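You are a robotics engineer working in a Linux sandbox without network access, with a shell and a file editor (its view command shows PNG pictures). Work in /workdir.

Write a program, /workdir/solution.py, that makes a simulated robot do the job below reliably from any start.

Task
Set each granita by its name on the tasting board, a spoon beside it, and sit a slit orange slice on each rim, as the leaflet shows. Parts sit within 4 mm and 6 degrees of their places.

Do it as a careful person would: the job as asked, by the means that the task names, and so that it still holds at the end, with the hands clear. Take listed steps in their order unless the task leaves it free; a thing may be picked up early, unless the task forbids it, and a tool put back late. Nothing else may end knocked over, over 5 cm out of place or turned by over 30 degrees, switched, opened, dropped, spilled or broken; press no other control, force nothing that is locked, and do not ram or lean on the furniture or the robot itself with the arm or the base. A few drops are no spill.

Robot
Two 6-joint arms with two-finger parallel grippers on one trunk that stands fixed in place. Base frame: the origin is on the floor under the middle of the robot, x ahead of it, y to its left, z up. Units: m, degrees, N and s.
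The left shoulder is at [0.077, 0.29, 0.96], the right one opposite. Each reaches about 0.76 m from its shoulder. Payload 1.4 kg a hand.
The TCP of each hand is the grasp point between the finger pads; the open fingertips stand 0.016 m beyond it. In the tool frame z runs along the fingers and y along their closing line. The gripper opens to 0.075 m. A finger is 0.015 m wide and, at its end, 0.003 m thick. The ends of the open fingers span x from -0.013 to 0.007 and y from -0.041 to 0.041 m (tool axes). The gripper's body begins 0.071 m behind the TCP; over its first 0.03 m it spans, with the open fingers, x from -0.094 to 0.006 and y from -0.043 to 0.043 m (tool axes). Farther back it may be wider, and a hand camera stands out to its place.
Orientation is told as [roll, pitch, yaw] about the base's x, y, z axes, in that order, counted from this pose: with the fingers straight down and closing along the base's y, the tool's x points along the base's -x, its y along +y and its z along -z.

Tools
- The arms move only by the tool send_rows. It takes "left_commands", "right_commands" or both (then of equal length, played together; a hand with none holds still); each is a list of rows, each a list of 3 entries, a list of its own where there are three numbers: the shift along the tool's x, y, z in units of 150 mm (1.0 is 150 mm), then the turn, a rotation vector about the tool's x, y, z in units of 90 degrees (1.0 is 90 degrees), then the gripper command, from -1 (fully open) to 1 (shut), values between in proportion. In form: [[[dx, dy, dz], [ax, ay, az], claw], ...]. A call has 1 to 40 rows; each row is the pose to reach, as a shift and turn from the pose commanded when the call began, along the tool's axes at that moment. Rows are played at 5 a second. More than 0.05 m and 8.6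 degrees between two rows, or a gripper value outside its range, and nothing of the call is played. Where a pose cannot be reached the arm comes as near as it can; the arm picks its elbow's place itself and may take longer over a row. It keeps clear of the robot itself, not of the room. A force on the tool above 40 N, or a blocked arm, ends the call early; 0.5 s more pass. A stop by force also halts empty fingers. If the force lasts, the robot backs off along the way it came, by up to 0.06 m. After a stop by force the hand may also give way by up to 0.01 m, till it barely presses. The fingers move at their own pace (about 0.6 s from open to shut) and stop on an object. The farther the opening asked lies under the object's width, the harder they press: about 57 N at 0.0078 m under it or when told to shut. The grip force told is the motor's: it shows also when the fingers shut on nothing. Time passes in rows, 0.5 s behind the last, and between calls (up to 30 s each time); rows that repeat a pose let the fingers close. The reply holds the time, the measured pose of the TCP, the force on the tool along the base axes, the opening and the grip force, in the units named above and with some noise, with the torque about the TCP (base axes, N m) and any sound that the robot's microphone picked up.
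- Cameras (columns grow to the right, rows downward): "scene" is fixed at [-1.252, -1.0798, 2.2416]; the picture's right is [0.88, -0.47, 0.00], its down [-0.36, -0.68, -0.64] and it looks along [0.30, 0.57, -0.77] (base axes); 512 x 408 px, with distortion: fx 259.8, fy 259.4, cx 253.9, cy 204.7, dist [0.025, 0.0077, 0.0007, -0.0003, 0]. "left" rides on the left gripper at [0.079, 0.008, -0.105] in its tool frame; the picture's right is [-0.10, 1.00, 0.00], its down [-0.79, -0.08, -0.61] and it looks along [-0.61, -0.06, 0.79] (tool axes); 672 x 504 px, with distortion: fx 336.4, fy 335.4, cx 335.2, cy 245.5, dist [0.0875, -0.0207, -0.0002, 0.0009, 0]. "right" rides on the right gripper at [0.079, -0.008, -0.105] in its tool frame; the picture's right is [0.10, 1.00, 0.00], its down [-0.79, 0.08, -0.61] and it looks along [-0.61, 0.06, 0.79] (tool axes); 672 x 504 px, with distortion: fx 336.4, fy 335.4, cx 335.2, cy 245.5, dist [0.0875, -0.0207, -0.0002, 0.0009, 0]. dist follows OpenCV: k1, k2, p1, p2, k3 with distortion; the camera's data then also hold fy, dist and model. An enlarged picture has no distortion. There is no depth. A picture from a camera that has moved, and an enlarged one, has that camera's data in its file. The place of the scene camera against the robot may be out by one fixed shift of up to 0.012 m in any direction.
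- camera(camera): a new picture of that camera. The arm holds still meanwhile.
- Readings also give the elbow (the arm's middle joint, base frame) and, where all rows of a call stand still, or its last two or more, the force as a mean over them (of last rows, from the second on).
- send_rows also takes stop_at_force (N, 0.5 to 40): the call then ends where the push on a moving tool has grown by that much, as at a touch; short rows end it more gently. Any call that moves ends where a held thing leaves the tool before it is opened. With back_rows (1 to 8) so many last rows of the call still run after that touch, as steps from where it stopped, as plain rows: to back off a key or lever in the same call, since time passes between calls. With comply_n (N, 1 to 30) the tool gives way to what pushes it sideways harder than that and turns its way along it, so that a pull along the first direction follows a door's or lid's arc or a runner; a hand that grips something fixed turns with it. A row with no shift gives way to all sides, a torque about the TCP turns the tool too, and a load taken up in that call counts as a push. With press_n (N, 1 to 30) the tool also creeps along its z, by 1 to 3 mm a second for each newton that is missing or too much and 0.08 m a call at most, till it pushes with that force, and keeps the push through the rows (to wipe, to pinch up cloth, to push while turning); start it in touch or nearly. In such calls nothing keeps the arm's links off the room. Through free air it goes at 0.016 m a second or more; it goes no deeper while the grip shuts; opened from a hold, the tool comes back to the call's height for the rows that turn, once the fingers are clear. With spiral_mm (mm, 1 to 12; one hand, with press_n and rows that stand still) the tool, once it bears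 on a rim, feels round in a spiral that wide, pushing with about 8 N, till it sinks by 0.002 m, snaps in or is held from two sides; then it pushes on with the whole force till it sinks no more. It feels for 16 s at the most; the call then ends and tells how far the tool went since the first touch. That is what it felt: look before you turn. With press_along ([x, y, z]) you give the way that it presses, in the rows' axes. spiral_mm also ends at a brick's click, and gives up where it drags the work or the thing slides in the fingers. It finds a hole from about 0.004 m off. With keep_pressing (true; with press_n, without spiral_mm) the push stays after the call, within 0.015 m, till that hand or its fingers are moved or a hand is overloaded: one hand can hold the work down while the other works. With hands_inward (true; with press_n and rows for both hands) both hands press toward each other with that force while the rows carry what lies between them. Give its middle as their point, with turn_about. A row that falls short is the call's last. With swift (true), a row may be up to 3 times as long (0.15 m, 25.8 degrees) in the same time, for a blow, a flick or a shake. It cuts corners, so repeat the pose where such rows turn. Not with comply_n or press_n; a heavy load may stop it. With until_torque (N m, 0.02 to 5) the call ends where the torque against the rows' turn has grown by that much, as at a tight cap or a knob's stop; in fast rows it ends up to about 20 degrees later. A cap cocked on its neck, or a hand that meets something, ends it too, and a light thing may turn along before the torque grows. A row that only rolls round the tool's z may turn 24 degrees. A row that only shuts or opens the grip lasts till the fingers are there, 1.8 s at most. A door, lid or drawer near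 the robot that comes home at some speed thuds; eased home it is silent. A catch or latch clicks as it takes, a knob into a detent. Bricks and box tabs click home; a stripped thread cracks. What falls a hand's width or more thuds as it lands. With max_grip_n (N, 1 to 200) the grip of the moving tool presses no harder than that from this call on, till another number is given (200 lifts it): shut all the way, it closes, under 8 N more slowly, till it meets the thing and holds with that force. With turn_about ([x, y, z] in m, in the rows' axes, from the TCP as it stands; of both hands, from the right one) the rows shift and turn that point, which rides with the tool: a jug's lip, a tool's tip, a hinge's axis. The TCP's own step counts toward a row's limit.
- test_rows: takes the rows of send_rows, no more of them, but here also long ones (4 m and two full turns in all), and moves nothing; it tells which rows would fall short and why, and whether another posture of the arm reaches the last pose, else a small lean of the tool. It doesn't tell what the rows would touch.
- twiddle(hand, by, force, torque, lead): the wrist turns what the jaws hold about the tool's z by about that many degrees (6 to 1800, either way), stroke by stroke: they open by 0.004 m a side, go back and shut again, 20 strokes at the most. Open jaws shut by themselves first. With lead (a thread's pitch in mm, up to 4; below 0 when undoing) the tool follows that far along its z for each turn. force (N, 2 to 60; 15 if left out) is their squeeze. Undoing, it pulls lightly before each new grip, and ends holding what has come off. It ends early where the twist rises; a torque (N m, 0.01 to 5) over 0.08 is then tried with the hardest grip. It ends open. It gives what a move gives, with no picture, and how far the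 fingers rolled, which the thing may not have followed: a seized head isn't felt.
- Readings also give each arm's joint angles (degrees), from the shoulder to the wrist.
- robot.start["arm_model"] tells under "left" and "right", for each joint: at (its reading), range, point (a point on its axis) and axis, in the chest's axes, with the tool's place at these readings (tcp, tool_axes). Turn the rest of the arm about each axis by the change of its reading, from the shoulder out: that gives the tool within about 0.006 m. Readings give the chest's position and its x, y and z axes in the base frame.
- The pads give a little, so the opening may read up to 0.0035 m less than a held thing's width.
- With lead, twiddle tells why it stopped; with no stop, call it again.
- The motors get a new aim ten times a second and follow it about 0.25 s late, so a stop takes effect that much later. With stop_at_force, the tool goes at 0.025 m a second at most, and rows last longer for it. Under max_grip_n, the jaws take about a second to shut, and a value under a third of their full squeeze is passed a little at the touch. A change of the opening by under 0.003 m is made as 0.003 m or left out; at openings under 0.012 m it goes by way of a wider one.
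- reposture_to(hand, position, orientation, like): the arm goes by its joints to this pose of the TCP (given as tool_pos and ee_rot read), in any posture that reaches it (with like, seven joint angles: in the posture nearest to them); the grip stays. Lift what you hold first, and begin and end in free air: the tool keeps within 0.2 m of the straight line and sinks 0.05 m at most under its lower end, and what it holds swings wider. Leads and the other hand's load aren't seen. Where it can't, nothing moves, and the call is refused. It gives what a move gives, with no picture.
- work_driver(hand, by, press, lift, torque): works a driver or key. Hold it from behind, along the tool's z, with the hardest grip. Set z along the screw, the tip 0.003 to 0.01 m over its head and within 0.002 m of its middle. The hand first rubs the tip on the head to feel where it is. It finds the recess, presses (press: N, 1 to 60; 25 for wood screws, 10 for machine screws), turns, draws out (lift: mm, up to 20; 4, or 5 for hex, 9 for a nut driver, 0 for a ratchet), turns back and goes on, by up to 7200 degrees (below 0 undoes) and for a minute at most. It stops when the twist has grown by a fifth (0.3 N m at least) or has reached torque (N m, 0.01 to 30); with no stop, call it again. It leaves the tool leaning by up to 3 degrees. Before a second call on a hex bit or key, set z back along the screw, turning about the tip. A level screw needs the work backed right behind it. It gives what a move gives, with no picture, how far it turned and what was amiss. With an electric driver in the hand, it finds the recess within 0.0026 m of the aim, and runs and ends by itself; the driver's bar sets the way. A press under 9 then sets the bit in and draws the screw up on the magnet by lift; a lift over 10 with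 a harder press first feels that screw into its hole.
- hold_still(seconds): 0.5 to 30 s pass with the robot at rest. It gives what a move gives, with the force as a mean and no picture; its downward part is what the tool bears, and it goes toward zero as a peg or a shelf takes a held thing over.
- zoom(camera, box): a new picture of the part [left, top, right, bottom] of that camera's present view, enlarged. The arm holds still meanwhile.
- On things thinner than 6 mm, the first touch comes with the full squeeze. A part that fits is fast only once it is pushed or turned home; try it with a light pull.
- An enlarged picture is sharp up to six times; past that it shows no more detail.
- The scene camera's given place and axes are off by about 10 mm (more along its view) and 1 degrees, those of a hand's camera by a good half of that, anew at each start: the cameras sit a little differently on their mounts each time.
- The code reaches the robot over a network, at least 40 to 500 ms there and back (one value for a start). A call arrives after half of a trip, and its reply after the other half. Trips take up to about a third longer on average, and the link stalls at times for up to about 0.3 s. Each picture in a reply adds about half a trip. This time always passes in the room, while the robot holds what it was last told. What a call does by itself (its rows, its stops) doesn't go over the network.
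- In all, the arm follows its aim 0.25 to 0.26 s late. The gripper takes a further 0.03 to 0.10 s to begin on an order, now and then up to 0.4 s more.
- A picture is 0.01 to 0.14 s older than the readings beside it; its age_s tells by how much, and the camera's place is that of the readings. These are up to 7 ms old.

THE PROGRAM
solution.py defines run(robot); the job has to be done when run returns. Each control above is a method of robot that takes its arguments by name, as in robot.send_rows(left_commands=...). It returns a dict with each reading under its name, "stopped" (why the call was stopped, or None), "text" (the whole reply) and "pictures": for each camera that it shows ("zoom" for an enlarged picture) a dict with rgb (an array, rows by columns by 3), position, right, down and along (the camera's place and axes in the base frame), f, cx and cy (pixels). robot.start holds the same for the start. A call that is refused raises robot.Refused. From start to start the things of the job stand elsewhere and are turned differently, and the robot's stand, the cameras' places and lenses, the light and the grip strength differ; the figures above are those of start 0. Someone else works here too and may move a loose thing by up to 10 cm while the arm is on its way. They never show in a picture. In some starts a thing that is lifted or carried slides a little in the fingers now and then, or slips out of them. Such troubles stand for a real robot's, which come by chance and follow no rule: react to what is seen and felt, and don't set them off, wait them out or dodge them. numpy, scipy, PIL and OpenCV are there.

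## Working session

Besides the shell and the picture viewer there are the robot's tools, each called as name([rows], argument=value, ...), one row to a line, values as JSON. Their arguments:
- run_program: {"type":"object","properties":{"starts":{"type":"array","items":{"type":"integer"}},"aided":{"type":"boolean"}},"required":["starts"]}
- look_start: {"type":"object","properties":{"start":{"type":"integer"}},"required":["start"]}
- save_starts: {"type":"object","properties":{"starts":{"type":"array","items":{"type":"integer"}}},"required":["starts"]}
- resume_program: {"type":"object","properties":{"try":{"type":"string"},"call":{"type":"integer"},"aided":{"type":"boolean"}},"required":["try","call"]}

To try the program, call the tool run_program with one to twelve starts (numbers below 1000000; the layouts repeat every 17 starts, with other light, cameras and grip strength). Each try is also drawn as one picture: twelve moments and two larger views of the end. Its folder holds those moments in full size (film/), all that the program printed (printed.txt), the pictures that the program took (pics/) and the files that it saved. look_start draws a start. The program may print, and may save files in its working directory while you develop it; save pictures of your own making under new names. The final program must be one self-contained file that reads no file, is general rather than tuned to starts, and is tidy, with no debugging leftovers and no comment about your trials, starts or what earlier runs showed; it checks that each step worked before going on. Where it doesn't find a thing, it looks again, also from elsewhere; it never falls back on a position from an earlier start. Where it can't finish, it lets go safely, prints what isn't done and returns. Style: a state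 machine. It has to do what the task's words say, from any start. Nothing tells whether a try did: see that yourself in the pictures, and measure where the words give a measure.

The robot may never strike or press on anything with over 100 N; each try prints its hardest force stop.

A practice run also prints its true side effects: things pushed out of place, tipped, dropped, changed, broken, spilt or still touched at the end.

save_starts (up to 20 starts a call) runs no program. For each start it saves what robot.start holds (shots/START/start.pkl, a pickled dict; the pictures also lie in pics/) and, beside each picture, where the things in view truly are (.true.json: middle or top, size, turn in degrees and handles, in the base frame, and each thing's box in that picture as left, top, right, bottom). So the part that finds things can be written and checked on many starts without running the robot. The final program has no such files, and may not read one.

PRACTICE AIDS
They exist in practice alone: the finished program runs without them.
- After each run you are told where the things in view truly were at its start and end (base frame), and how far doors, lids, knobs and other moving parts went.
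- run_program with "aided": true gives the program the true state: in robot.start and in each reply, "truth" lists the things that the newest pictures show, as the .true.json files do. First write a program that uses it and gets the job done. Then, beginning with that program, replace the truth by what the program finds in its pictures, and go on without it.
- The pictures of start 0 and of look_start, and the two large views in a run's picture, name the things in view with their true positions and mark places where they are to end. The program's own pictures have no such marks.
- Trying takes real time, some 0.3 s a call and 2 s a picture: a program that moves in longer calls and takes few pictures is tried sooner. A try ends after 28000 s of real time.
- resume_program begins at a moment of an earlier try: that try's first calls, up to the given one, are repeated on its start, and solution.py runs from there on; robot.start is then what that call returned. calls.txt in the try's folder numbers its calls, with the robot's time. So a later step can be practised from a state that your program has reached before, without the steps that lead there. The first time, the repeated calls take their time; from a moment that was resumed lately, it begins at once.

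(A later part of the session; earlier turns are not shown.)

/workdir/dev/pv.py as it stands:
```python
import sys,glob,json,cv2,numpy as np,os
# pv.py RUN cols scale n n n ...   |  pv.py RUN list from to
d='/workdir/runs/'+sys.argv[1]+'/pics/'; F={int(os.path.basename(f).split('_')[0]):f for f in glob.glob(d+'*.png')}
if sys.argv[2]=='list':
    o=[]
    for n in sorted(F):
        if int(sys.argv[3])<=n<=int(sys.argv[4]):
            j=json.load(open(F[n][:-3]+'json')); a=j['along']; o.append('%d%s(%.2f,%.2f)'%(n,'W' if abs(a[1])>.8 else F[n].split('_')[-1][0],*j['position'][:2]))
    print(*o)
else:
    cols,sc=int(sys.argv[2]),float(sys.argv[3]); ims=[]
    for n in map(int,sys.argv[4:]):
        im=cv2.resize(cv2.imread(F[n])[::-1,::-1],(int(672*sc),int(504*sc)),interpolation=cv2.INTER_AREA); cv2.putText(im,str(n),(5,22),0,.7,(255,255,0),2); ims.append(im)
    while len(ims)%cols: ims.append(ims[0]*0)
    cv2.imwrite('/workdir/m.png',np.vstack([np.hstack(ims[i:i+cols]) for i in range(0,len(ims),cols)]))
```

View /workdir/m.png

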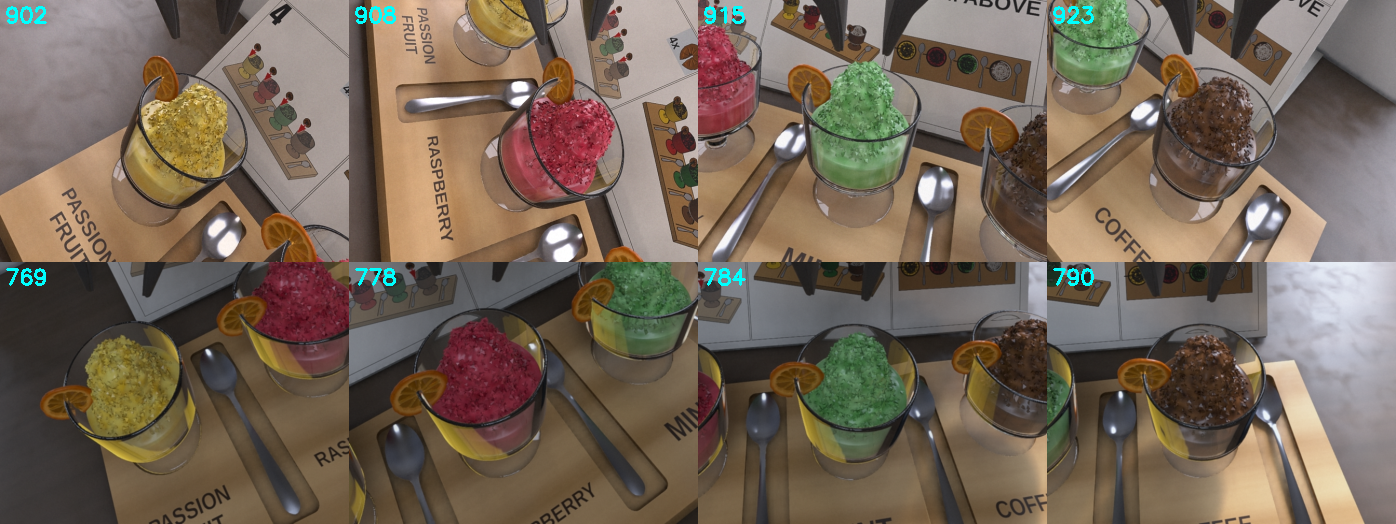

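run_program(starts=[203,212,213,214,215,216,217,218,219,220,221,222])

```text
start 203: the program ran to its end; ended at 1890 s after 917 calls; force stops 0; side effects: none; picture: runs/035_start203/film.png
truly, at the start (base frame, m): tasting board middle [0.638, -0.062, 0.759], turned -89.0 degrees; tasting spoon middle [0.478, -0.193, 0.768], turned 176.0 degrees; passion fruit granita middle [0.51, -0.438, 0.803], turned 112.0 degrees; slit orange slice middle [0.463, 0.141, 0.781], turned 114.0 degrees; tasting spoon middle [0.475, -0.233, 0.768], turned 176.0 degrees; raspberry granita middle [0.72, 0.31, 0.803], turned 106.0 degrees; slit orange slice middle [0.478, 0.108, 0.781], turned 114.0 degrees; tasting spoon middle [0.472, -0.273, 0.768], turned 176.0 degrees; mint granita middle [0.64, -0.458, 0.803], turned -179.0 degrees; slit orange slice middle [0.492, 0.075, 0.781], turned 114.0 degrees; tasting spoon middle [0.469, -0.313, 0.768], turned 176.0 degrees; coffee granita middle [0.526, 0.292, 0.803], turned 6.0 degrees; slit orange slice middle [0.507, 0.042, 0.781], turned 114.0 degrees; garnish rail middle [0.485, 0.093, 0.767], turned -66.0 degrees; spoon rest middle [0.473, -0.253, 0.757], turned -94.0 degrees; orange slice middle [0.47, -0.733, 0.767], turned -90.0 degrees
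truly, at the end (base frame, m): tasting board middle [0.638, -0.062, 0.759], turned -89.0 degrees; tasting spoon middle [0.635, -0.036, 0.768], turned -179.0 degrees; passion fruit granita middle [0.653, 0.136, 0.817], turned -178.0 degrees; slit orange slice middle [0.652, 0.173, 0.847], turned -96.0 degrees; tasting spoon middle [0.64, -0.266, 0.768], turned -179.0 degrees; raspberry granita middle [0.655, 0.022, 0.817], turned 76.0 degrees; slit orange slice middle [0.655, 0.059, 0.847], turned -96.0 degrees; tasting spoon middle [0.64, -0.152, 0.768], turned -179.0 degrees; mint granita middle [0.655, -0.095, 0.817], turned -159.0 degrees; slit orange slice middle [0.656, -0.058, 0.847], turned -91.0 degrees; tasting spoon middle [0.636, 0.081, 0.768], turned -179.0 degrees; coffee granita middle [0.657, -0.212, 0.817], turned -46.0 degrees; slit orange slice middle [0.658, -0.175, 0.847], turned -100.0 degrees; spoon rest middle [0.473, -0.253, 0.757], turned -94.0 degrees; garnish rail middle [0.484, 0.093, 0.767], turned -66.0 degrees
truly, parts that move: gift box right inner wall turns from 90 (shut) to 0 (open) degrees: -0 at the start, -0 to -0 on the way, -0 at the end; gift box right wall top turns from 90 (shut) to 0 (open) degrees: -0 at the start, -0 to -0 on the way, -0 at the end
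The tasting board is set.

start 212: the program ran to its end; ended at 1804 s after 779 calls; force stops 0; side effects: none; picture: runs/035_start212/film.png
truly, at the start (base frame, m): tasting board middle [0.648, -0.105, 0.759], turned -89.0 degrees; tasting spoon middle [0.469, -0.159, 0.768], turned 179.0 degrees; passion fruit granita middle [0.52, -0.45, 0.803], turned 9.0 degrees; slit orange slice middle [0.521, 0.097, 0.781], turned 54.0 degrees; tasting spoon middle [0.469, -0.199, 0.768], turned 179.0 degrees; raspberry granita middle [0.606, 0.283, 0.803], turned 49.0 degrees; slit orange slice middle [0.5, 0.068, 0.781], turned 54.0 degrees; tasting spoon middle [0.468, -0.239, 0.768], turned 179.0 degrees; mint granita middle [0.657, -0.427, 0.803], turned -83.0 degrees; slit orange slice middle [0.478, 0.039, 0.781], turned 54.0 degrees; tasting spoon middle [0.467, -0.279, 0.768], turned 179.0 degrees; coffee granita middle [0.46, 0.234, 0.803], turned 125.0 degrees; slit orange slice middle [0.457, 0.01, 0.781], turned 54.0 degrees; label middle [0.53, 0.575, 0.826], turned -90.0 degrees; spoon rest middle [0.468, -0.219, 0.757], turned -91.0 degrees; orange slice middle [0.47, -0.732, 0.767], turned -90.0 degrees
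truly, at the end (base frame, m): tasting board middle [0.648, -0.105, 0.759], turned -89.0 degrees; tasting spoon middle [0.645, 0.036, 0.768], turned -179.0 degrees; passion fruit granita middle [0.66, 0.094, 0.817], turned 48.0 degrees; slit orange slice middle [0.666, -0.102, 0.847], turned -87.0 degrees; tasting spoon middle [0.649, -0.195, 0.768], turned -178.0 degrees; raspberry granita middle [0.663, -0.023, 0.817], turned 43.0 degrees; slit orange slice middle [0.661, 0.014, 0.847], turned -85.0 degrees; tasting spoon middle [0.652, -0.312, 0.768], turned -179.0 degrees; mint granita middle [0.665, -0.139, 0.817], turned -64.0 degrees; slit orange slice middle [0.659, 0.131, 0.847], turned -95.0 degrees; tasting spoon middle [0.646, -0.078, 0.768], turned -178.0 degrees; coffee granita middle [0.668, -0.254, 0.817], turned 61.0 degrees; slit orange slice middle [0.669, -0.217, 0.847], turned -96.0 degrees; spoon rest middle [0.468, -0.219, 0.757], turned -91.0 degrees; garnish rail middle [0.489, 0.055, 0.767], turned -125.0 degrees
truly, parts that move: gift box right inner wall turns from 90 (shut) to 0 (open) degrees: -0 at the start, -0 to -0 on the way, -0 at the end; gift box right outer wall turns from 90 (shut) to 0 (open) degrees: -0 at the start, -0 to -0 on the way, -0 at the end
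The tasting board is set.

start 213: the program ran to its end; ended at 1980 s after 948 calls; force stops 0; side effects: none; picture: runs/035_start213/film.png
truly, at the start (base frame, m): tasting board middle [0.638, -0.062, 0.759], turned -88.0 degrees; tasting spoon middle [0.437, -0.11, 0.763], turned 30.0 degrees; passion fruit granita middle [0.512, -0.44, 0.803], turned 17.0 degrees; slit orange slice middle [0.484, 0.074, 0.781], turned 91.0 degrees; tasting spoon middle [0.456, -0.169, 0.768], turned -174.0 degrees; raspberry granita middle [0.72, 0.285, 0.803], turned -81.0 degrees; slit orange slice middle [0.484, 0.038, 0.781], turned 91.0 degrees; tasting spoon middle [0.46, -0.208, 0.768], turned -174.0 degrees; mint granita middle [0.748, -0.407, 0.803], turned 40.0 degrees; slit orange slice middle [0.485, 0.002, 0.781], turned 91.0 degrees; tasting spoon middle [0.465, -0.248, 0.768], turned -174.0 degrees; coffee granita middle [0.513, 0.283, 0.803], turned -133.0 degrees; slit orange slice middle [0.485, -0.034, 0.781], turned 91.0 degrees; spoon rest middle [0.458, -0.189, 0.757], turned -84.0 degrees; garnish rail middle [0.484, 0.021, 0.767], turned -89.0 degrees
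truly, at the end (base frame, m): tasting board middle [0.638, -0.062, 0.759], turned -88.0 degrees; tasting spoon middle [0.633, 0.079, 0.768], turned -179.0 degrees; passion fruit granita middle [0.65, 0.138, 0.817], turned 67.0 degrees; slit orange slice middle [0.651, 0.058, 0.847], turned -85.0 degrees; tasting spoon middle [0.644, -0.267, 0.768], turned -178.0 degrees; raspberry granita middle [0.653, 0.021, 0.817], turned -102.0 degrees; slit orange slice middle [0.655, -0.059, 0.847], turned -93.0 degrees; tasting spoon middle [0.64, -0.152, 0.768], turned -178.0 degrees; mint granita middle [0.656, -0.095, 0.817], turned 79.0 degrees; slit orange slice middle [0.649, 0.174, 0.847], turned 83.0 degrees; tasting spoon middle [0.638, -0.035, 0.768], turned -178.0 degrees; coffee granita middle [0.66, -0.21, 0.817], turned 176.0 degrees; slit orange slice middle [0.659, -0.173, 0.847], turned -86.0 degrees; spoon rest middle [0.458, -0.189, 0.757], turned -84.0 degrees; garnish rail middle [0.484, 0.021, 0.767], turned -90.0 degrees
truly, parts that move: gift box right inner wall turns from 90 (shut) to 0 (open) degrees: -0 at the start, -0 to -0 on the way, -0 at the end
The tasting board is set.

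start 214: the program ran to its end; ended at 2133 s after 1055 calls; force stops 0; side effects: none; picture: runs/035_start214/film.png
truly, at the start (base frame, m): tasting board middle [0.692, 0.011, 0.759], turned -90.0 degrees; tasting spoon middle [0.507, -0.056, 0.758], turned 128.0 degrees; passion fruit granita middle [0.502, -0.44, 0.803], turned 50.0 degrees; slit orange slice middle [0.531, 0.145, 0.781], turned 66.0 degrees; tasting spoon middle [0.512, -0.125, 0.768], turned 171.0 degrees; raspberry granita middle [0.7, 0.361, 0.803], turned -96.0 degrees; slit orange slice middle [0.517, 0.112, 0.781], turned 66.0 degrees; tasting spoon middle [0.505, -0.164, 0.768], turned 171.0 degrees; mint granita middle [0.733, -0.311, 0.803], turned -7.0 degrees; slit orange slice middle [0.503, 0.079, 0.781], turned 66.0 degrees; tasting spoon middle [0.499, -0.204, 0.768], turned 171.0 degrees; coffee granita middle [0.6, 0.367, 0.803], turned 3.0 degrees; slit orange slice middle [0.488, 0.046, 0.781], turned 66.0 degrees; garnish rail middle [0.51, 0.097, 0.767], turned -114.0 degrees; orange slice middle [0.52, -0.683, 0.767], turned -90.0 degrees; spoon rest middle [0.508, -0.145, 0.757], turned -99.0 degrees
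truly, at the end (base frame, m): tasting board middle [0.692, 0.011, 0.759], turned -90.0 degrees; tasting spoon middle [0.692, 0.153, 0.768], turned 180.0 degrees; passion fruit granita middle [0.71, 0.209, 0.817], turned 125.0 degrees; slit orange slice middle [0.712, 0.245, 0.847], turned -93.0 degrees; tasting spoon middle [0.695, 0.037, 0.768], turned 180.0 degrees; raspberry granita middle [0.71, 0.093, 0.817], turned -157.0 degrees; slit orange slice middle [0.711, 0.014, 0.847], turned -89.0 degrees; tasting spoon middle [0.693, -0.196, 0.768], turned 179.0 degrees; mint granita middle [0.711, -0.022, 0.817], turned 9.0 degrees; slit orange slice middle [0.71, 0.13, 0.847], turned -90.0 degrees; tasting spoon middle [0.692, -0.08, 0.768], turned 180.0 degrees; coffee granita middle [0.709, -0.139, 0.817], turned -51.0 degrees; slit orange slice middle [0.709, -0.102, 0.847], turned -89.0 degrees; spoon rest middle [0.509, -0.145, 0.757], turned -99.0 degrees; garnish rail middle [0.51, 0.097, 0.767], turned -114.0 degrees
truly, parts that move: gift box right inner wall turns from 90 (shut) to 0 (open) degrees: -0 at the start, -0 to -0 on the way, -0 at the end; gift box right wall top turns from 90 (shut) to 0 (open) degrees: -0 at the start, -0 to -0 on the way, -0 at the end; gift box right outer wall turns from 90 (shut) to 0 (open) degrees: -0 at the start, -0 to -0 on the way, -0 at the end; gift box right front ear turns from 90 (shut) to 0 (open) degrees: -0 at the start, -0 to -0 on the way, -0 at the end
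Setback: the right arm was stopped in row 4 (right hand): the arm was blocked; the commanded pose is now the measured one
Setback: the right arm was stopped in row 4 (right hand): the arm was blocked; the commanded pose is now the measured one
The tasting board is set.

start 215: the program ran to its end; ended at 2331 s after 1123 calls; force stops 0; side effects: none; picture: runs/035_start215/film.png
truly, at the start (base frame, m): tasting board middle [0.687, -0.001, 0.759], turned -90.0 degrees; tasting spoon middle [0.504, -0.12, 0.759], turned -14.0 degrees; passion fruit granita middle [0.489, -0.38, 0.803], turned -21.0 degrees; slit orange slice middle [0.505, 0.137, 0.781], turned 108.0 degrees; tasting spoon middle [0.53, -0.188, 0.768], turned 178.0 degrees; raspberry granita middle [0.787, 0.331, 0.803], turned 171.0 degrees; slit orange slice middle [0.516, 0.103, 0.781], turned 108.0 degrees; tasting spoon middle [0.529, -0.228, 0.768], turned 178.0 degrees; mint granita middle [0.706, -0.335, 0.803], turned 152.0 degrees; tasting spoon middle [0.527, -0.268, 0.768], turned 178.0 degrees; coffee granita middle [0.609, 0.308, 0.803], turned -87.0 degrees; slit orange slice middle [0.538, 0.034, 0.781], turned 108.0 degrees; garnish rail middle [0.521, 0.087, 0.767], turned -72.0 degrees; orange slice middle [0.52, -0.682, 0.767], turned -90.0 degrees; spoon rest middle [0.529, -0.208, 0.757], turned -92.0 degrees; orange slice middle [0.52, -0.747, 0.767], turned -50.0 degrees
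truly, at the end (base frame, m): tasting board middle [0.687, -0.001, 0.759], turned -90.0 degrees; tasting spoon middle [0.687, 0.141, 0.768], turned -180.0 degrees; passion fruit granita middle [0.463, -0.027, 0.798], turned -162.0 degrees; slit orange slice middle [0.505, 0.137, 0.781], turned 108.0 degrees; tasting spoon middle [0.688, -0.206, 0.768], turned -178.0 degrees; raspberry granita middle [0.703, 0.081, 0.817], turned 163.0 degrees; slit orange slice middle [0.516, 0.103, 0.781], turned 108.0 degrees; tasting spoon middle [0.686, 0.024, 0.768], turned 180.0 degrees; mint granita middle [0.704, -0.036, 0.817], turned 163.0 degrees; slit orange slice middle [0.527, 0.068, 0.781], turned 108.0 degrees; tasting spoon middle [0.688, -0.093, 0.768], turned -179.0 degrees; coffee granita middle [0.706, -0.151, 0.817], turned -127.0 degrees; slit orange slice middle [0.538, 0.034, 0.781], turned 108.0 degrees; spoon rest middle [0.53, -0.208, 0.757], turned -92.0 degrees; garnish rail middle [0.521, 0.087, 0.767], turned -72.0 degrees
truly, parts that move: gift box right inner wall turns from 90 (shut) to 0 (open) degrees: -0 at the start, -0 to -0 on the way, -0 at the end; gift box right wall top turns from 90 (shut) to 0 (open) degrees: -0 at the start, -0 to -0 on the way, -0 at the end
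Setback: the left arm was stopped in row 21 (left hand): the held thing left the tool; the commanded pose is now the measured one
Not done: the passion fruit glass, the passion fruit slice, the raspberry slice, the mint slice, the coffee slice

start 216: the program ran to its end; ended at 2262 s after 1054 calls; force stops 0; side effects: none; picture: runs/035_start216/film.png
truly, at the start (base frame, m): tasting board middle [0.63, -0.07, 0.759], turned -90.0 degrees; tasting spoon middle [0.447, -0.11, 0.768], turned 179.0 degrees; passion fruit granita middle [0.492, -0.421, 0.803], turned -140.0 degrees; slit orange slice middle [0.464, 0.061, 0.781], turned 88.0 degrees; tasting spoon middle [0.446, -0.15, 0.768], turned 179.0 degrees; raspberry granita middle [0.647, 0.231, 0.803], turned 2.0 degrees; slit orange slice middle [0.462, 0.025, 0.781], turned 88.0 degrees; tasting spoon middle [0.446, -0.19, 0.768], turned 179.0 degrees; mint granita middle [0.666, -0.392, 0.803], turned -5.0 degrees; slit orange slice middle [0.461, -0.011, 0.781], turned 88.0 degrees; tasting spoon middle [0.471, -0.323, 0.754], turned 5.0 degrees; coffee granita middle [0.482, 0.228, 0.803], turned -92.0 degrees; slit orange slice middle [0.459, -0.047, 0.781], turned 88.0 degrees; spoon rest middle [0.446, -0.17, 0.757], turned -91.0 degrees; garnish rail middle [0.461, 0.009, 0.767], turned -92.0 degrees
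truly, at the end (base frame, m): tasting board middle [0.63, -0.07, 0.759], turned -90.0 degrees; tasting spoon middle [0.63, -0.277, 0.768], turned 180.0 degrees; passion fruit granita middle [0.647, 0.128, 0.817], turned -80.0 degrees; slit orange slice middle [0.648, 0.049, 0.847], turned -95.0 degrees; tasting spoon middle [0.629, -0.161, 0.768], turned 180.0 degrees; raspberry granita middle [0.647, 0.012, 0.817], turned -42.0 degrees; slit orange slice middle [0.647, 0.165, 0.847], turned -87.0 degrees; tasting spoon middle [0.632, -0.045, 0.768], turned 180.0 degrees; mint granita middle [0.646, -0.104, 0.817], turned 6.0 degrees; slit orange slice middle [0.647, -0.067, 0.847], turned -92.0 degrees; tasting spoon middle [0.632, 0.072, 0.768], turned -180.0 degrees; coffee granita middle [0.646, -0.22, 0.817], turned -123.0 degrees; slit orange slice middle [0.647, -0.183, 0.847], turned -83.0 degrees; spoon rest middle [0.446, -0.17, 0.757], turned -91.0 degrees; garnish rail middle [0.462, 0.009, 0.767], turned -92.0 degrees
truly, parts that move: gift box right inner wall turns from 90 (shut) to 0 (open) degrees: -0 at the start, -0 to -0 on the way, -0 at the end; gift box right outer wall turns from 90 (shut) to 0 (open) degrees: -0 at the start, -0 to -0 on the way, -0 at the end; gift box right back ear turns from 90 (shut) to 0 (open) degrees: 0 at the start, 0 to 0 on the way, 0 at the end
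Setback: the right arm was stopped in row 9 (right hand): the held thing left the tool; the commanded pose is now the measured one
Setback: the left arm was stopped in row 8 (left hand): the held thing left the tool; the commanded pose is now the measured one
The tasting board is set.

start 217: the program ran to its end; ended at 2138 s after 879 calls; force stops 0; side effects: none; picture: runs/035_start217/film.png
truly, at the start (base frame, m): tasting board middle [0.636, -0.057, 0.759], turned -89.0 degrees; tasting spoon middle [0.474, -0.154, 0.768], turned 174.0 degrees; passion fruit granita middle [0.442, -0.389, 0.803], turned -28.0 degrees; slit orange slice middle [0.486, 0.1, 0.781], turned 105.0 degrees; tasting spoon middle [0.47, -0.194, 0.768], turned 174.0 degrees; raspberry granita middle [0.749, 0.267, 0.803], turned 141.0 degrees; slit orange slice middle [0.496, 0.065, 0.781], turned 105.0 degrees; tasting spoon middle [0.466, -0.234, 0.768], turned 174.0 degrees; mint granita middle [0.568, -0.511, 0.803], turned 129.0 degrees; slit orange slice middle [0.505, 0.03, 0.781], turned 105.0 degrees; tasting spoon middle [0.463, -0.274, 0.768], turned 174.0 degrees; coffee granita middle [0.456, 0.266, 0.803], turned -9.0 degrees; slit orange slice middle [0.514, -0.005, 0.781], turned 105.0 degrees; garnish rail middle [0.5, 0.049, 0.767], turned -75.0 degrees; spoon rest middle [0.468, -0.214, 0.757], turned -96.0 degrees; orange slice middle [0.47, -0.733, 0.767], turned -90.0 degrees
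truly, at the end (base frame, m): tasting board middle [0.636, -0.058, 0.759], turned -89.0 degrees; tasting spoon middle [0.633, 0.081, 0.768], turned -179.0 degrees; passion fruit granita middle [0.648, 0.14, 0.817], turned 34.0 degrees; slit orange slice middle [0.648, 0.177, 0.847], turned -93.0 degrees; tasting spoon middle [0.64, -0.264, 0.768], turned -179.0 degrees; raspberry granita middle [0.651, 0.025, 0.817], turned 98.0 degrees; slit orange slice middle [0.65, 0.062, 0.847], turned -89.0 degrees; tasting spoon middle [0.636, -0.148, 0.768], turned -179.0 degrees; mint granita middle [0.653, -0.09, 0.817], turned -178.0 degrees; slit orange slice middle [0.652, -0.053, 0.847], turned -93.0 degrees; tasting spoon middle [0.636, -0.03, 0.768], turned -178.0 degrees; coffee granita middle [0.656, -0.207, 0.817], turned -66.0 degrees; slit orange slice middle [0.658, -0.17, 0.847], turned -88.0 degrees; spoon rest middle [0.468, -0.214, 0.757], turned -96.0 degrees; garnish rail middle [0.5, 0.049, 0.767], turned -76.0 degrees
truly, parts that move: gift box right inner wall turns from 90 (shut) to 0 (open) degrees: -0 at the start, -0 to -0 on the way, -0 at the end; gift box right front ear turns from 90 (shut) to 0 (open) degrees: -0 at the start, -0 to -0 on the way, -0 at the end; gift box right outer wall turns from 90 (shut) to 0 (open) degrees: -0 at the start, -0 to -0 on the way, -0 at the end; gift box right back ear turns from 90 (shut) to 0 (open) degrees: 0 at the start, 0 to 0 on the way, 0 at the end; gift box right lid wing turns from 90 (shut) to 0 (open) degrees: 0 at the start, 0 to 0 on the way, 0 at the end
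Setback: a glass is not where it was expected
The tasting board is set.

start 218: the program ran to its end; ended at 1667 s after 763 calls; force stops 0; side effects: none; picture: runs/035_start218/film.png
truly, at the start (base frame, m): tasting board middle [0.64, -0.145, 0.759], turned -87.0 degrees; tasting spoon middle [0.454, -0.121, 0.768], turned -178.0 degrees; passion fruit granita middle [0.477, -0.418, 0.803], turned -81.0 degrees; slit orange slice middle [0.508, 0.056, 0.781], turned 83.0 degrees; tasting spoon middle [0.455, -0.161, 0.768], turned -178.0 degrees; raspberry granita middle [0.688, 0.31, 0.803], turned -9.0 degrees; slit orange slice middle [0.503, 0.02, 0.781], turned 83.0 degrees; tasting spoon middle [0.457, -0.201, 0.768], turned -178.0 degrees; mint granita middle [0.756, -0.535, 0.803], turned -167.0 degrees; slit orange slice middle [0.499, -0.015, 0.781], turned 83.0 degrees; tasting spoon middle [0.459, -0.241, 0.768], turned -178.0 degrees; coffee granita middle [0.491, 0.21, 0.803], turned 98.0 degrees; slit orange slice middle [0.494, -0.051, 0.781], turned 83.0 degrees; garnish rail middle [0.501, 0.004, 0.767], turned -97.0 degrees; spoon rest middle [0.456, -0.181, 0.757], turned -88.0 degrees; orange slice middle [0.47, -0.782, 0.767], turned -90.0 degrees
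truly, at the end (base frame, m): tasting board middle [0.64, -0.145, 0.759], turned -87.0 degrees; tasting spoon middle [0.632, -0.003, 0.768], turned -177.0 degrees; passion fruit granita middle [0.647, 0.054, 0.817], turned -22.0 degrees; slit orange slice middle [0.653, -0.026, 0.847], turned -85.0 degrees; tasting spoon middle [0.64, -0.118, 0.768], turned -177.0 degrees; raspberry granita middle [0.653, -0.062, 0.817], turned -30.0 degrees; slit orange slice middle [0.646, 0.09, 0.847], turned -90.0 degrees; tasting spoon middle [0.644, -0.235, 0.768], turned -177.0 degrees; mint granita middle [0.658, -0.178, 0.817], turned -147.0 degrees; slit orange slice middle [0.656, -0.141, 0.847], turned -82.0 degrees; tasting spoon middle [0.649, -0.351, 0.768], turned -177.0 degrees; coffee granita middle [0.665, -0.293, 0.817], turned 48.0 degrees; slit orange slice middle [0.664, -0.256, 0.847], turned -94.0 degrees; spoon rest middle [0.456, -0.181, 0.757], turned -88.0 degrees; label middle [0.53, 0.525, 0.826], turned -90.0 degrees; garnish rail middle [0.501, 0.004, 0.767], turned -97.0 degrees
truly, parts that move: gift box right inner wall turns from 90 (shut) to 0 (open) degrees: -0 at the start, -0 to -0 on the way, -0 at the end; gift box right wall top turns from 90 (shut) to 0 (open) degrees: -0 at the start, -0 to -0 on the way, -0 at the end; gift box right outer wall turns from 90 (shut) to 0 (open) degrees: -0 at the start, -0 to -0 on the way, -0 at the end; gift box right front ear turns from 90 (shut) to 0 (open) degrees: -0 at the start, -0 to -0 on the way, -0 at the end
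Setback: the left arm was stopped in row 4 (left hand): the arm was blocked; the commanded pose is now the measured one
The tasting board is set.

start 219: the program ran to its end; ended at 2116 s after 862 calls; force stops 0; side effects: none; picture: runs/035_start219/film.png
truly, at the start (base frame, m): tasting board middle [0.69, -0.01, 0.759], turned -91.0 degrees; tasting spoon middle [0.532, -0.111, 0.768], turned 172.0 degrees; passion fruit granita middle [0.512, -0.345, 0.803], turned -80.0 degrees; slit orange slice middle [0.537, 0.158, 0.781], turned 85.0 degrees; tasting spoon middle [0.527, -0.151, 0.768], turned 172.0 degrees; raspberry granita middle [0.61, 0.367, 0.803], turned -114.0 degrees; slit orange slice middle [0.533, 0.123, 0.781], turned 85.0 degrees; tasting spoon middle [0.521, -0.19, 0.768], turned 172.0 degrees; mint granita middle [0.761, -0.354, 0.803], turned 37.0 degrees; slit orange slice middle [0.53, 0.087, 0.781], turned 85.0 degrees; tasting spoon middle [0.516, -0.23, 0.768], turned 172.0 degrees; coffee granita middle [0.473, 0.255, 0.803], turned -39.0 degrees; slit orange slice middle [0.526, 0.051, 0.781], turned 85.0 degrees; garnish rail middle [0.532, 0.106, 0.767], turned -95.0 degrees; orange slice middle [0.52, -0.682, 0.767], turned -90.0 degrees; spoon rest middle [0.524, -0.171, 0.757], turned -98.0 degrees
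truly, at the end (base frame, m): tasting board middle [0.69, -0.01, 0.759], turned -91.0 degrees; tasting spoon middle [0.692, 0.131, 0.768], turned 178.0 degrees; passion fruit granita middle [0.709, 0.189, 0.817], turned -29.0 degrees; slit orange slice middle [0.709, -0.007, 0.847], turned -91.0 degrees; tasting spoon middle [0.69, 0.017, 0.768], turned 179.0 degrees; raspberry granita middle [0.71, 0.071, 0.817], turned -144.0 degrees; slit orange slice middle [0.713, 0.108, 0.847], turned -91.0 degrees; tasting spoon middle [0.687, -0.216, 0.768], turned 179.0 degrees; mint granita middle [0.707, -0.043, 0.817], turned 64.0 degrees; slit orange slice middle [0.711, 0.226, 0.847], turned -97.0 degrees; tasting spoon middle [0.69, -0.102, 0.768], turned 179.0 degrees; coffee granita middle [0.706, -0.161, 0.817], turned -100.0 degrees; slit orange slice middle [0.705, -0.125, 0.847], turned -93.0 degrees; spoon rest middle [0.524, -0.171, 0.757], turned -98.0 degrees; garnish rail middle [0.531, 0.106, 0.767], turned -95.0 degrees
truly, parts that move: gift box right inner wall turns from 90 (shut) to 0 (open) degrees: -0 at the start, -0 to -0 on the way, -0 at the end; gift box right outer wall turns from 90 (shut) to 0 (open) degrees: -0 at the start, -0 to -0 on the way, -0 at the end; gift box right back ear turns from 90 (shut) to 0 (open) degrees: 0 at the start, 0 to 0 on the way, 0 at the end
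The tasting board is set.

start 220: the program ran to its end; ended at 1793 s after 864 calls; force stops 0; side effects: none; picture: runs/035_start220/film.png
truly, at the start (base frame, m): tasting board middle [0.638, -0.061, 0.759], turned -89.0 degrees; tasting spoon middle [0.478, -0.193, 0.768], turned 176.0 degrees; passion fruit granita middle [0.51, -0.438, 0.803], turned 112.0 degrees; slit orange slice middle [0.463, 0.141, 0.781], turned 114.0 degrees; tasting spoon middle [0.475, -0.233, 0.768], turned 176.0 degrees; raspberry granita middle [0.72, 0.311, 0.803], turned 106.0 degrees; slit orange slice middle [0.478, 0.108, 0.781], turned 114.0 degrees; tasting spoon middle [0.472, -0.273, 0.768], turned 176.0 degrees; mint granita middle [0.64, -0.458, 0.803], turned -179.0 degrees; slit orange slice middle [0.492, 0.075, 0.781], turned 114.0 degrees; tasting spoon middle [0.469, -0.313, 0.768], turned 176.0 degrees; coffee granita middle [0.526, 0.293, 0.803], turned 6.0 degrees; slit orange slice middle [0.507, 0.042, 0.781], turned 114.0 degrees; garnish rail middle [0.484, 0.093, 0.767], turned -66.0 degrees; spoon rest middle [0.474, -0.253, 0.757], turned -94.0 degrees
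truly, at the end (base frame, m): tasting board middle [0.638, -0.061, 0.759], turned -89.0 degrees; tasting spoon middle [0.638, 0.082, 0.768], turned -179.0 degrees; passion fruit granita middle [0.653, 0.138, 0.817], turned -168.0 degrees; slit orange slice middle [0.653, 0.058, 0.847], turned -95.0 degrees; tasting spoon middle [0.642, -0.266, 0.768], turned -179.0 degrees; raspberry granita middle [0.654, 0.021, 0.817], turned 78.0 degrees; slit orange slice middle [0.653, 0.174, 0.847], turned -86.0 degrees; tasting spoon middle [0.64, -0.149, 0.768], turned -178.0 degrees; mint granita middle [0.656, -0.096, 0.817], turned -163.0 degrees; slit orange slice middle [0.657, -0.059, 0.847], turned -94.0 degrees; tasting spoon middle [0.639, -0.035, 0.768], turned -179.0 degrees; coffee granita middle [0.657, -0.212, 0.817], turned -14.0 degrees; slit orange slice middle [0.658, -0.175, 0.847], turned -96.0 degrees; spoon rest middle [0.474, -0.253, 0.757], turned -94.0 degrees; garnish rail middle [0.485, 0.093, 0.767], turned -66.0 degrees
truly, parts that move: gift box right inner wall turns from 90 (shut) to 0 (open) degrees: -0 at the start, -0 to -0 on the way, -0 at the end; gift box right outer wall turns from 90 (shut) to 0 (open) degrees: -0 at the start, -0 to -0 on the way, -0 at the end
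The tasting board is set.

start 221: the program ran to its end; ended at 1853 s after 891 calls; force stops 0; side effects: none; picture: runs/035_start221/film.png
truly, at the start (base frame, m): tasting board middle [0.637, -0.107, 0.759], turned -90.0 degrees; tasting spoon middle [0.468, -0.172, 0.768], turned 174.0 degrees; passion fruit granita middle [0.484, -0.437, 0.803], turned -123.0 degrees; slit orange slice middle [0.486, 0.105, 0.781], turned 74.0 degrees; tasting spoon middle [0.464, -0.212, 0.768], turned 174.0 degrees; raspberry granita middle [0.629, 0.364, 0.803], turned 86.0 degrees; slit orange slice middle [0.477, 0.07, 0.781], turned 74.0 degrees; tasting spoon middle [0.46, -0.252, 0.768], turned 174.0 degrees; mint granita middle [0.725, -0.45, 0.803], turned -148.0 degrees; slit orange slice middle [0.467, 0.036, 0.781], turned 74.0 degrees; tasting spoon middle [0.456, -0.291, 0.768], turned 174.0 degrees; coffee granita middle [0.602, 0.201, 0.803], turned -167.0 degrees; slit orange slice middle [0.457, 0.001, 0.781], turned 74.0 degrees; label middle [0.531, 0.575, 0.826], turned -90.0 degrees; spoon rest middle [0.462, -0.232, 0.757], turned -96.0 degrees; label feeder middle [0.557, 0.575, 0.787], turned -90.0 degrees
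truly, at the end (base frame, m): tasting board middle [0.637, -0.107, 0.759], turned -90.0 degrees; tasting spoon middle [0.635, 0.035, 0.768], turned -179.0 degrees; passion fruit granita middle [0.652, 0.091, 0.817], turned -86.0 degrees; slit orange slice middle [0.655, -0.104, 0.847], turned -93.0 degrees; tasting spoon middle [0.638, -0.199, 0.768], turned -180.0 degrees; raspberry granita middle [0.653, -0.025, 0.817], turned 66.0 degrees; slit orange slice middle [0.652, 0.128, 0.847], turned -94.0 degrees; tasting spoon middle [0.638, -0.312, 0.768], turned -180.0 degrees; mint granita middle [0.654, -0.141, 0.817], turned -101.0 degrees; slit orange slice middle [0.655, 0.012, 0.847], turned -92.0 degrees; tasting spoon middle [0.637, -0.082, 0.768], turned -179.0 degrees; coffee granita middle [0.655, -0.257, 0.817], turned 146.0 degrees; slit orange slice middle [0.657, -0.22, 0.847], turned -86.0 degrees; spoon rest middle [0.462, -0.232, 0.757], turned -96.0 degrees; garnish rail middle [0.472, 0.054, 0.767], turned -106.0 degrees
truly, parts that move: gift box right inner wall turns from 90 (shut) to 0 (open) degrees: -0 at the start, -0 to -0 on the way, -0 at the end; gift box right outer wall turns from 90 (shut) to 0 (open) degrees: -0 at the start, -0 to -0 on the way, -0 at the end; gift box right back ear turns from 90 (shut) to 0 (open) degrees: 0 at the start, 0 to 0 on the way, 0 at the end; gift box right front ear turns from 90 (shut) to 0 (open) degrees: -0 at the start, -0 to -0 on the way, -0 at the end
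The tasting board is set.

start 222: the program ran to its end; ended at 1698 s after 742 calls; force stops 0; side effects: none; picture: runs/035_start222/film.png
truly, at the start (base frame, m): tasting board middle [0.469, -0.211, 0.759], turned -134.0 degrees; tasting spoon middle [0.296, -0.07, 0.756], turned 121.0 degrees; passion fruit granita middle [0.101, -0.496, 0.803], turned 172.0 degrees; slit orange slice middle [0.456, 0.036, 0.781], turned 32.0 degrees; tasting spoon middle [0.283, -0.15, 0.768], turned 136.0 degrees; raspberry granita middle [0.732, 0.011, 0.803], turned 74.0 degrees; slit orange slice middle [0.426, 0.016, 0.781], turned 32.0 degrees; tasting spoon middle [0.255, -0.179, 0.768], turned 136.0 degrees; mint granita middle [0.353, -0.558, 0.803], turned -172.0 degrees; slit orange slice middle [0.395, -0.003, 0.781], turned 32.0 degrees; tasting spoon middle [0.227, -0.208, 0.768], turned 136.0 degrees; coffee granita middle [0.67, 0.134, 0.803], turned 120.0 degrees; slit orange slice middle [0.365, -0.022, 0.781], turned 32.0 degrees; spoon rest middle [0.269, -0.165, 0.757], turned -134.0 degrees; garnish rail middle [0.412, 0.008, 0.767], turned -148.0 degrees; leaflet middle [0.605, -0.38, 0.883], turned -136.0 degrees
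truly, at the end (base frame, m): tasting board middle [0.469, -0.211, 0.759], turned -134.0 degrees; tasting spoon middle [0.568, -0.108, 0.768], turned 136.0 degrees; passion fruit granita middle [0.62, -0.083, 0.817], turned -26.0 degrees; slit orange slice middle [0.564, -0.139, 0.847], turned -124.0 degrees; tasting spoon middle [0.323, -0.357, 0.768], turned 135.0 degrees; raspberry granita middle [0.538, -0.165, 0.817], turned 73.0 degrees; slit orange slice middle [0.482, -0.222, 0.847], turned 45.0 degrees; tasting spoon middle [0.408, -0.275, 0.768], turned 136.0 degrees; mint granita middle [0.457, -0.248, 0.817], turned -126.0 degrees; slit orange slice middle [0.403, -0.304, 0.847], turned -134.0 degrees; tasting spoon middle [0.485, -0.192, 0.768], turned 135.0 degrees; coffee granita middle [0.377, -0.33, 0.817], turned 56.0 degrees; slit orange slice middle [0.645, -0.057, 0.847], turned -136.0 degrees; spoon rest middle [0.269, -0.165, 0.757], turned -134.0 degrees; leaflet middle [0.605, -0.38, 0.883], turned -136.0 degrees; garnish rail middle [0.412, 0.008, 0.767], turned -148.0 degrees
truly, parts that move: gift box right inner wall turns from 90 (shut) to 0 (open) degrees: -0 at the start, -0 to -0 on the way, -0 at the end; gift box right wall top turns from 90 (shut) to 0 (open) degrees: -0 at the start, -0 to -0 on the way, -0 at the end
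Setback: the right arm was stopped in row 10 (right hand): the held thing left the tool; the commanded pose is now the measured one
The tasting board is set.
```

```bash
cd /workdir; cp solution.py dev/solution_035.py; cp -r src dev/src_run035; cat dev/ends.py; head -1 dev/e033.txt; cat > dev/e035.txt <<'E'
203|638 -62 -89|653 136 655 22 655 -95 657 -212|636 81 635 -36 640 -152 640 -266|652 173 655 59 656 -58 658 -175
212|648 -105 -89|660 94 663 -23 665 -139 668 -254|645 36 646 -78 649 -195 652 -312|659 131 661 14 666 -102 669 -217
213|638 -62 -88|650 138 653 21 656 -95 660 -210|633 79 638 -35 640 -152 644 -267|649 174 651 58 655 -59 659 -173
214|692 11 -90|710 209 710 93 711 -22 709 -139|692 153 695 37 692 -80 693 -196|712 245 710 130 711 14 709 -102
216|630 -70 -90|647 128 647 12 646 -104 646 -220|632 72 632 -45 629 -161 630 -277|647 165 648 49 647 -67 647 -183
217|636 -58 -89|648 140 651 25 653 -90 656 -207|633 81 636 -30 636 -148 640 -264|648 177 650 62 652 -53 658 -170
218|640 -145 -87|647 54 653 -62 658 -178 665 -293|632 -3 640 -118 644 -235 649 -351|646 90 653 -26 656 -141 664 -256
219|690 -10 -91|709 189 710 71 707 -43 706 -161|692 131 690 17 690 -102 687 -216|711 226 713 108 709 -7 705 -125
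220|638 -61 -89|653 138 654 21 656 -96 657 -212|638 82 639 -35 640 -149 642 -266|653 174 653 58 657 -59 658 -175
221|637 -107 -90|652 91 653 -25 654 -141 655 -257|635 35 637 -82 638 -199 638 -312|652 128 655 12 655 -104 657 -220
222|469 -211 -134|620 -83 538 -165 457 -248 377 -330|568 -108 485 -192 408 -275 323 -357|645 -57 564 -139 482 -222 403 -304
E
python3 dev/ends.py dev/e035.txt; python3 dev/pv.py 035_start215 list 760 900
```

```text
import numpy as np,sys
np.set_printoptions(precision=1,suppress=True)
# start | board x y yaw | glasses | spoons | slices   (mm, copied from the reported true end places)
for l in open(sys.argv[1]):
    s,b,*parts=[np.array(p.split(),float) for p in l.split('|')]; parts=[p.reshape(-1,2)-b[:2] for p in parts]
    def errs(yaw):
        a=np.radians(yaw); R=np.array([[np.cos(a),-np.sin(a)],[np.sin(a),np.cos(a)]])
        return [np.linalg.norm((p@R)[:,None]-[(n[0]+116*k,n[1]) for k in range(4)],axis=2).min(axis=1) for p,n in zip(parts,((-198,18),(-142,0),(-234.6,18)))]
    y=min(b[2]+np.arange(-.5,.51,.02),key=lambda y:sum(w*np.sum(e**2) for w,e in zip((3,1),errs(y))))
    e=errs(y); print(int(s[0]),'yaw%.2f'%y,*e,'max %.1f'%max(x.max() for x in e))
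200|636 -57 -89|648 141 651 26 654 -92 656 -207|635 84 640 -264 639 -145 635 -29|653 -55 650 62 647 178 656 -170
203 yaw-89.30 [0.6 1.8 1.6 0.9] [1.  2.7 0.9 2.1] [1.1 2.2 1.2 0.6] max 2.7
212 yaw-88.66 [1.5 1.1 1.8 1.6] [1.  1.7 1.1 1.3] [1.8 2.2 0.1 1. ] max 2.2
213 yaw-88.28 [1.5 0.7 1.1 1.5] [1.2 1.3 0.7 0.9] [1.  1.7 0.9 1.9] max 1.9
214 yaw-90.04 [0.1 0.1 1.4 0.9] [0.1 3.  1.  1.5] [1.9 0.4 1.1 1. ] max 3.0
216 yaw-90.14 [1.5 1.2 1.9 1.6] [1.7 2.2 1.3 1.1] [1.6 0.5 1.1 0.8] max 2.2
217 yaw-88.66 [1.4 1.2 2.4 1.6] [3.  2.1 2.1 0.8] [0.5 1.6 2.8 1.7] max 3.0
218 yaw-87.06 [0.9 0.8 1.7 1.1] [0.7 1.7 0.6 1.6] [0.2 1.2 1.9 1.3] max 1.9
219 yaw-90.60 [1.6 1.4 1.3 0.9] [1.1 1.  2.2 0.8] [1.7 3.8 1.1 2.3] max 3.8
220 yaw-89.26 [0.9 1.  1.3 1.6] [2.1 1.3 2.2 1.7] [0.2 1.5 1.3 1. ] max 2.2
221 yaw-89.50 [1.3 1.3 1.3 1.3] [0.8 1.  2.  1.3] [1.  1.1 0.2 1. ] max 2.0
222 yaw-134.50 [0.9 1.3 1.  0.7] [1.8 2.3 2.1 1.9] [1.5 1.  1.7 0.8] max 2.3
761l(0.56,0.40) 763l(0.66,0.32) 769r(0.59,-0.18) 771r(0.48,0.02) 773r(0.43,-0.10) 775r(0.36,-0.33) 777r(0.43,-0.41) 779r(0.57,-0.45) 781r(0.56,-0.37) 783r(0.64,-0.43) 785z(0.40,-0.13) 787z(0.27,-0.07) 789z(0.37,-0.11) 791z(0.41,-0.14) 793z(0.28,-0.08) 795z(0.33,-0.07) 797r(0.46,-0.14) 800r(0.41,-0.02) 802r(0.43,-0.05) 805r(0.33,-0.30) 807r(0.42,-0.43) 809r(0.49,-0.56) 811r(0.56,-0.40) 813r(0.66,-0.40) 818l(0.61,0.20) 820l(0.46,-0.09) 822l(0.40,0.15) 824l(0.41,0.27) 826l(0.46,0.43) 828l(0.53,0.49) 830l(0.60,0.34) 832l(0.63,0.42) 834l(0.60,0.23) 836l(0.43,-0.03) 838l(0.46,0.11) 840l(0.46,0.30) 842l(0.41,0.46) 844l(0.46,0.47) 846l(0.54,0.34) 849l(0.66,0.35) 854r(0.58,-0.17) 856r(0.44,0.12) 858r(0.49,-0.16) 861r(0.40,-0.32) 863r(0.42,-0.48) 865r(0.50,-0.52) 867r(0.60,-0.44) 869r(0.66,-0.34) 871z(0.22,-0.10) 873r(0.57,-0.27) 874z(0.57,-0.27) 877r(0.48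,-0.15) 878z(0.48,-0.15) 880r(0.51,-0.27) 881z(0.51,-0.27) 885z(0.42,0.10) 887z(0.40,0.22) 889z(0.43,0.19) 892z(0.61,-0.12) 895W(0.59,-0.32) 898z(0.57,-0.10)
```

View /workdir/runs/035_start215/film.png

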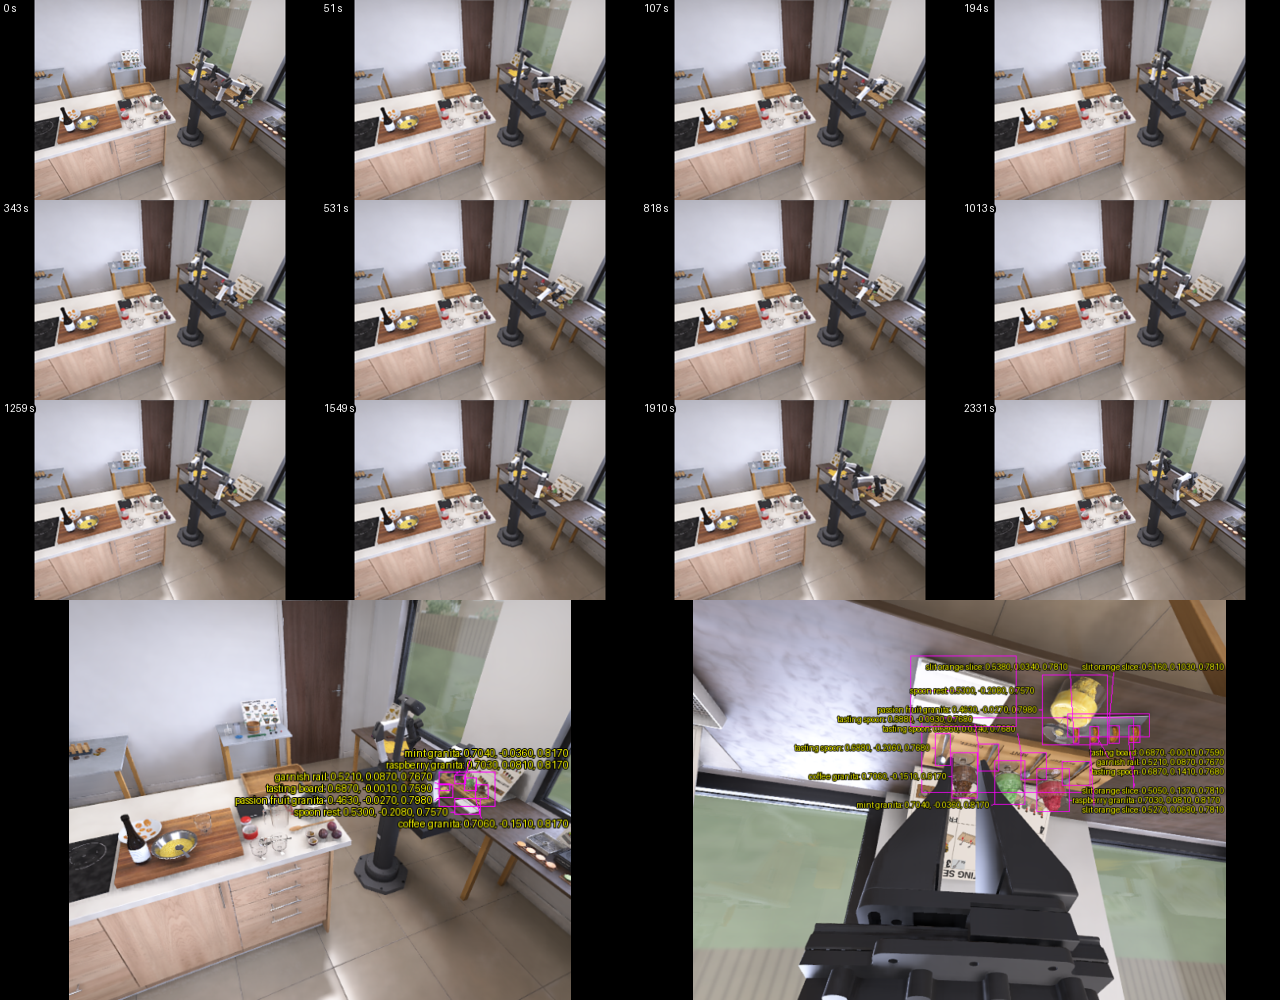

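```bash
cd /workdir && grep -n reposture runs/035_start215/calls.txt; python3 dev/pv.py 035_start215 list 330 700
```

```text
1:1 1.3 s reposture_to
2:2 2.4 s reposture_to
439:439 931.1 s reposture_to
465:465 975.2 s reposture_to
333l(0.53,0.14) 341l(0.54,0.10) 342z(0.54,0.10) 345l(0.57,0.25) 346z(0.57,0.25) 352z(0.58,-0.37) 355z(0.53,-0.24) 357z(0.37,-0.41) 359z(0.32,-0.28) 363z(0.35,-0.40) 371z(0.35,-0.39) 374r(0.41,-0.24) 393z(0.43,-0.25) 395z(0.32,-0.16) 397z(0.43,-0.25) 399z(0.32,-0.16) 402z(0.58,-0.37) 405z(0.53,-0.23) 410z(0.57,-0.36) 420z(0.57,-0.36) 424r(0.57,-0.09) 445r(0.60,-0.13) 446z(0.60,-0.13) 449r(0.50,-0.03) 450z(0.50,-0.03) 454z(0.50,0.24) 456z(0.42,0.36) 459z(0.64,0.25) 462z(0.59,0.38) 465z(0.40,-0.13) 468W(0.42,0.00) 472z(0.44,-0.05) 483z(0.43,-0.05) 491l(0.39,-0.03) 493l(0.43,0.07) 496W(0.50,0.14) 498l(0.55,0.18) 500l(0.48,-0.00) 502l(0.46,0.15) 504l(0.41,0.24) 507l(0.39,0.42) 509l(0.46,0.46) 511l(0.52,0.37) 513l(0.63,0.48) 519r(0.56,-0.16) 521r(0.46,0.07) 523r(0.43,-0.09) 526r(0.32,-0.31) 528r(0.42,-0.41) 530r(0.49,-0.46) 532r(0.57,-0.30) 534r(0.64,-0.44) 537z(0.41,-0.14) 539z(0.28,-0.08) 541z(0.38,-0.12) 543z(0.52,-0.11) 546z(0.41,-0.03) 548z(0.48,-0.02) 550r(0.50,-0.00) 552r(0.32,0.06) 554r(0.38,-0.03) 557r(0.31,-0.13) 559r(0.36,-0.29) 562r(0.58,-0.49) 564r(0.61,-0.37) 566r(0.67,-0.39) 571l(0.60,0.23) 573l(0.51,-0.03) 575l(0.49,0.05) 577l(0.47,0.25) 579l(0.42,0.42) 581l(0.49,0.51) 583l(0.63,0.35) 585l(0.65,0.42) 591z(0.41,-0.14) 593z(0.29,-0.08) 595z(0.38,-0.12) 598z(0.64,0.24) 601z(0.59,0.38) 603z(0.47,0.27) 605z(0.43,0.35) 609z(0.47,0.30) 618z(0.47,0.30) 623W(0.43,-0.07) 645z(0.43,-0.25) 647z(0.32,-0.16) 649z(0.41,-0.23) 652z(0.34,-0.16) 656z(0.39,-0.18) 663z(0.39,-0.18) 667r(0.57,-0.19) 690r(0.62,-0.23) 691z(0.62,-0.23) 694r(0.51,-0.15) 695z(0.51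,-0.15) 698z(0.64,0.24)
```

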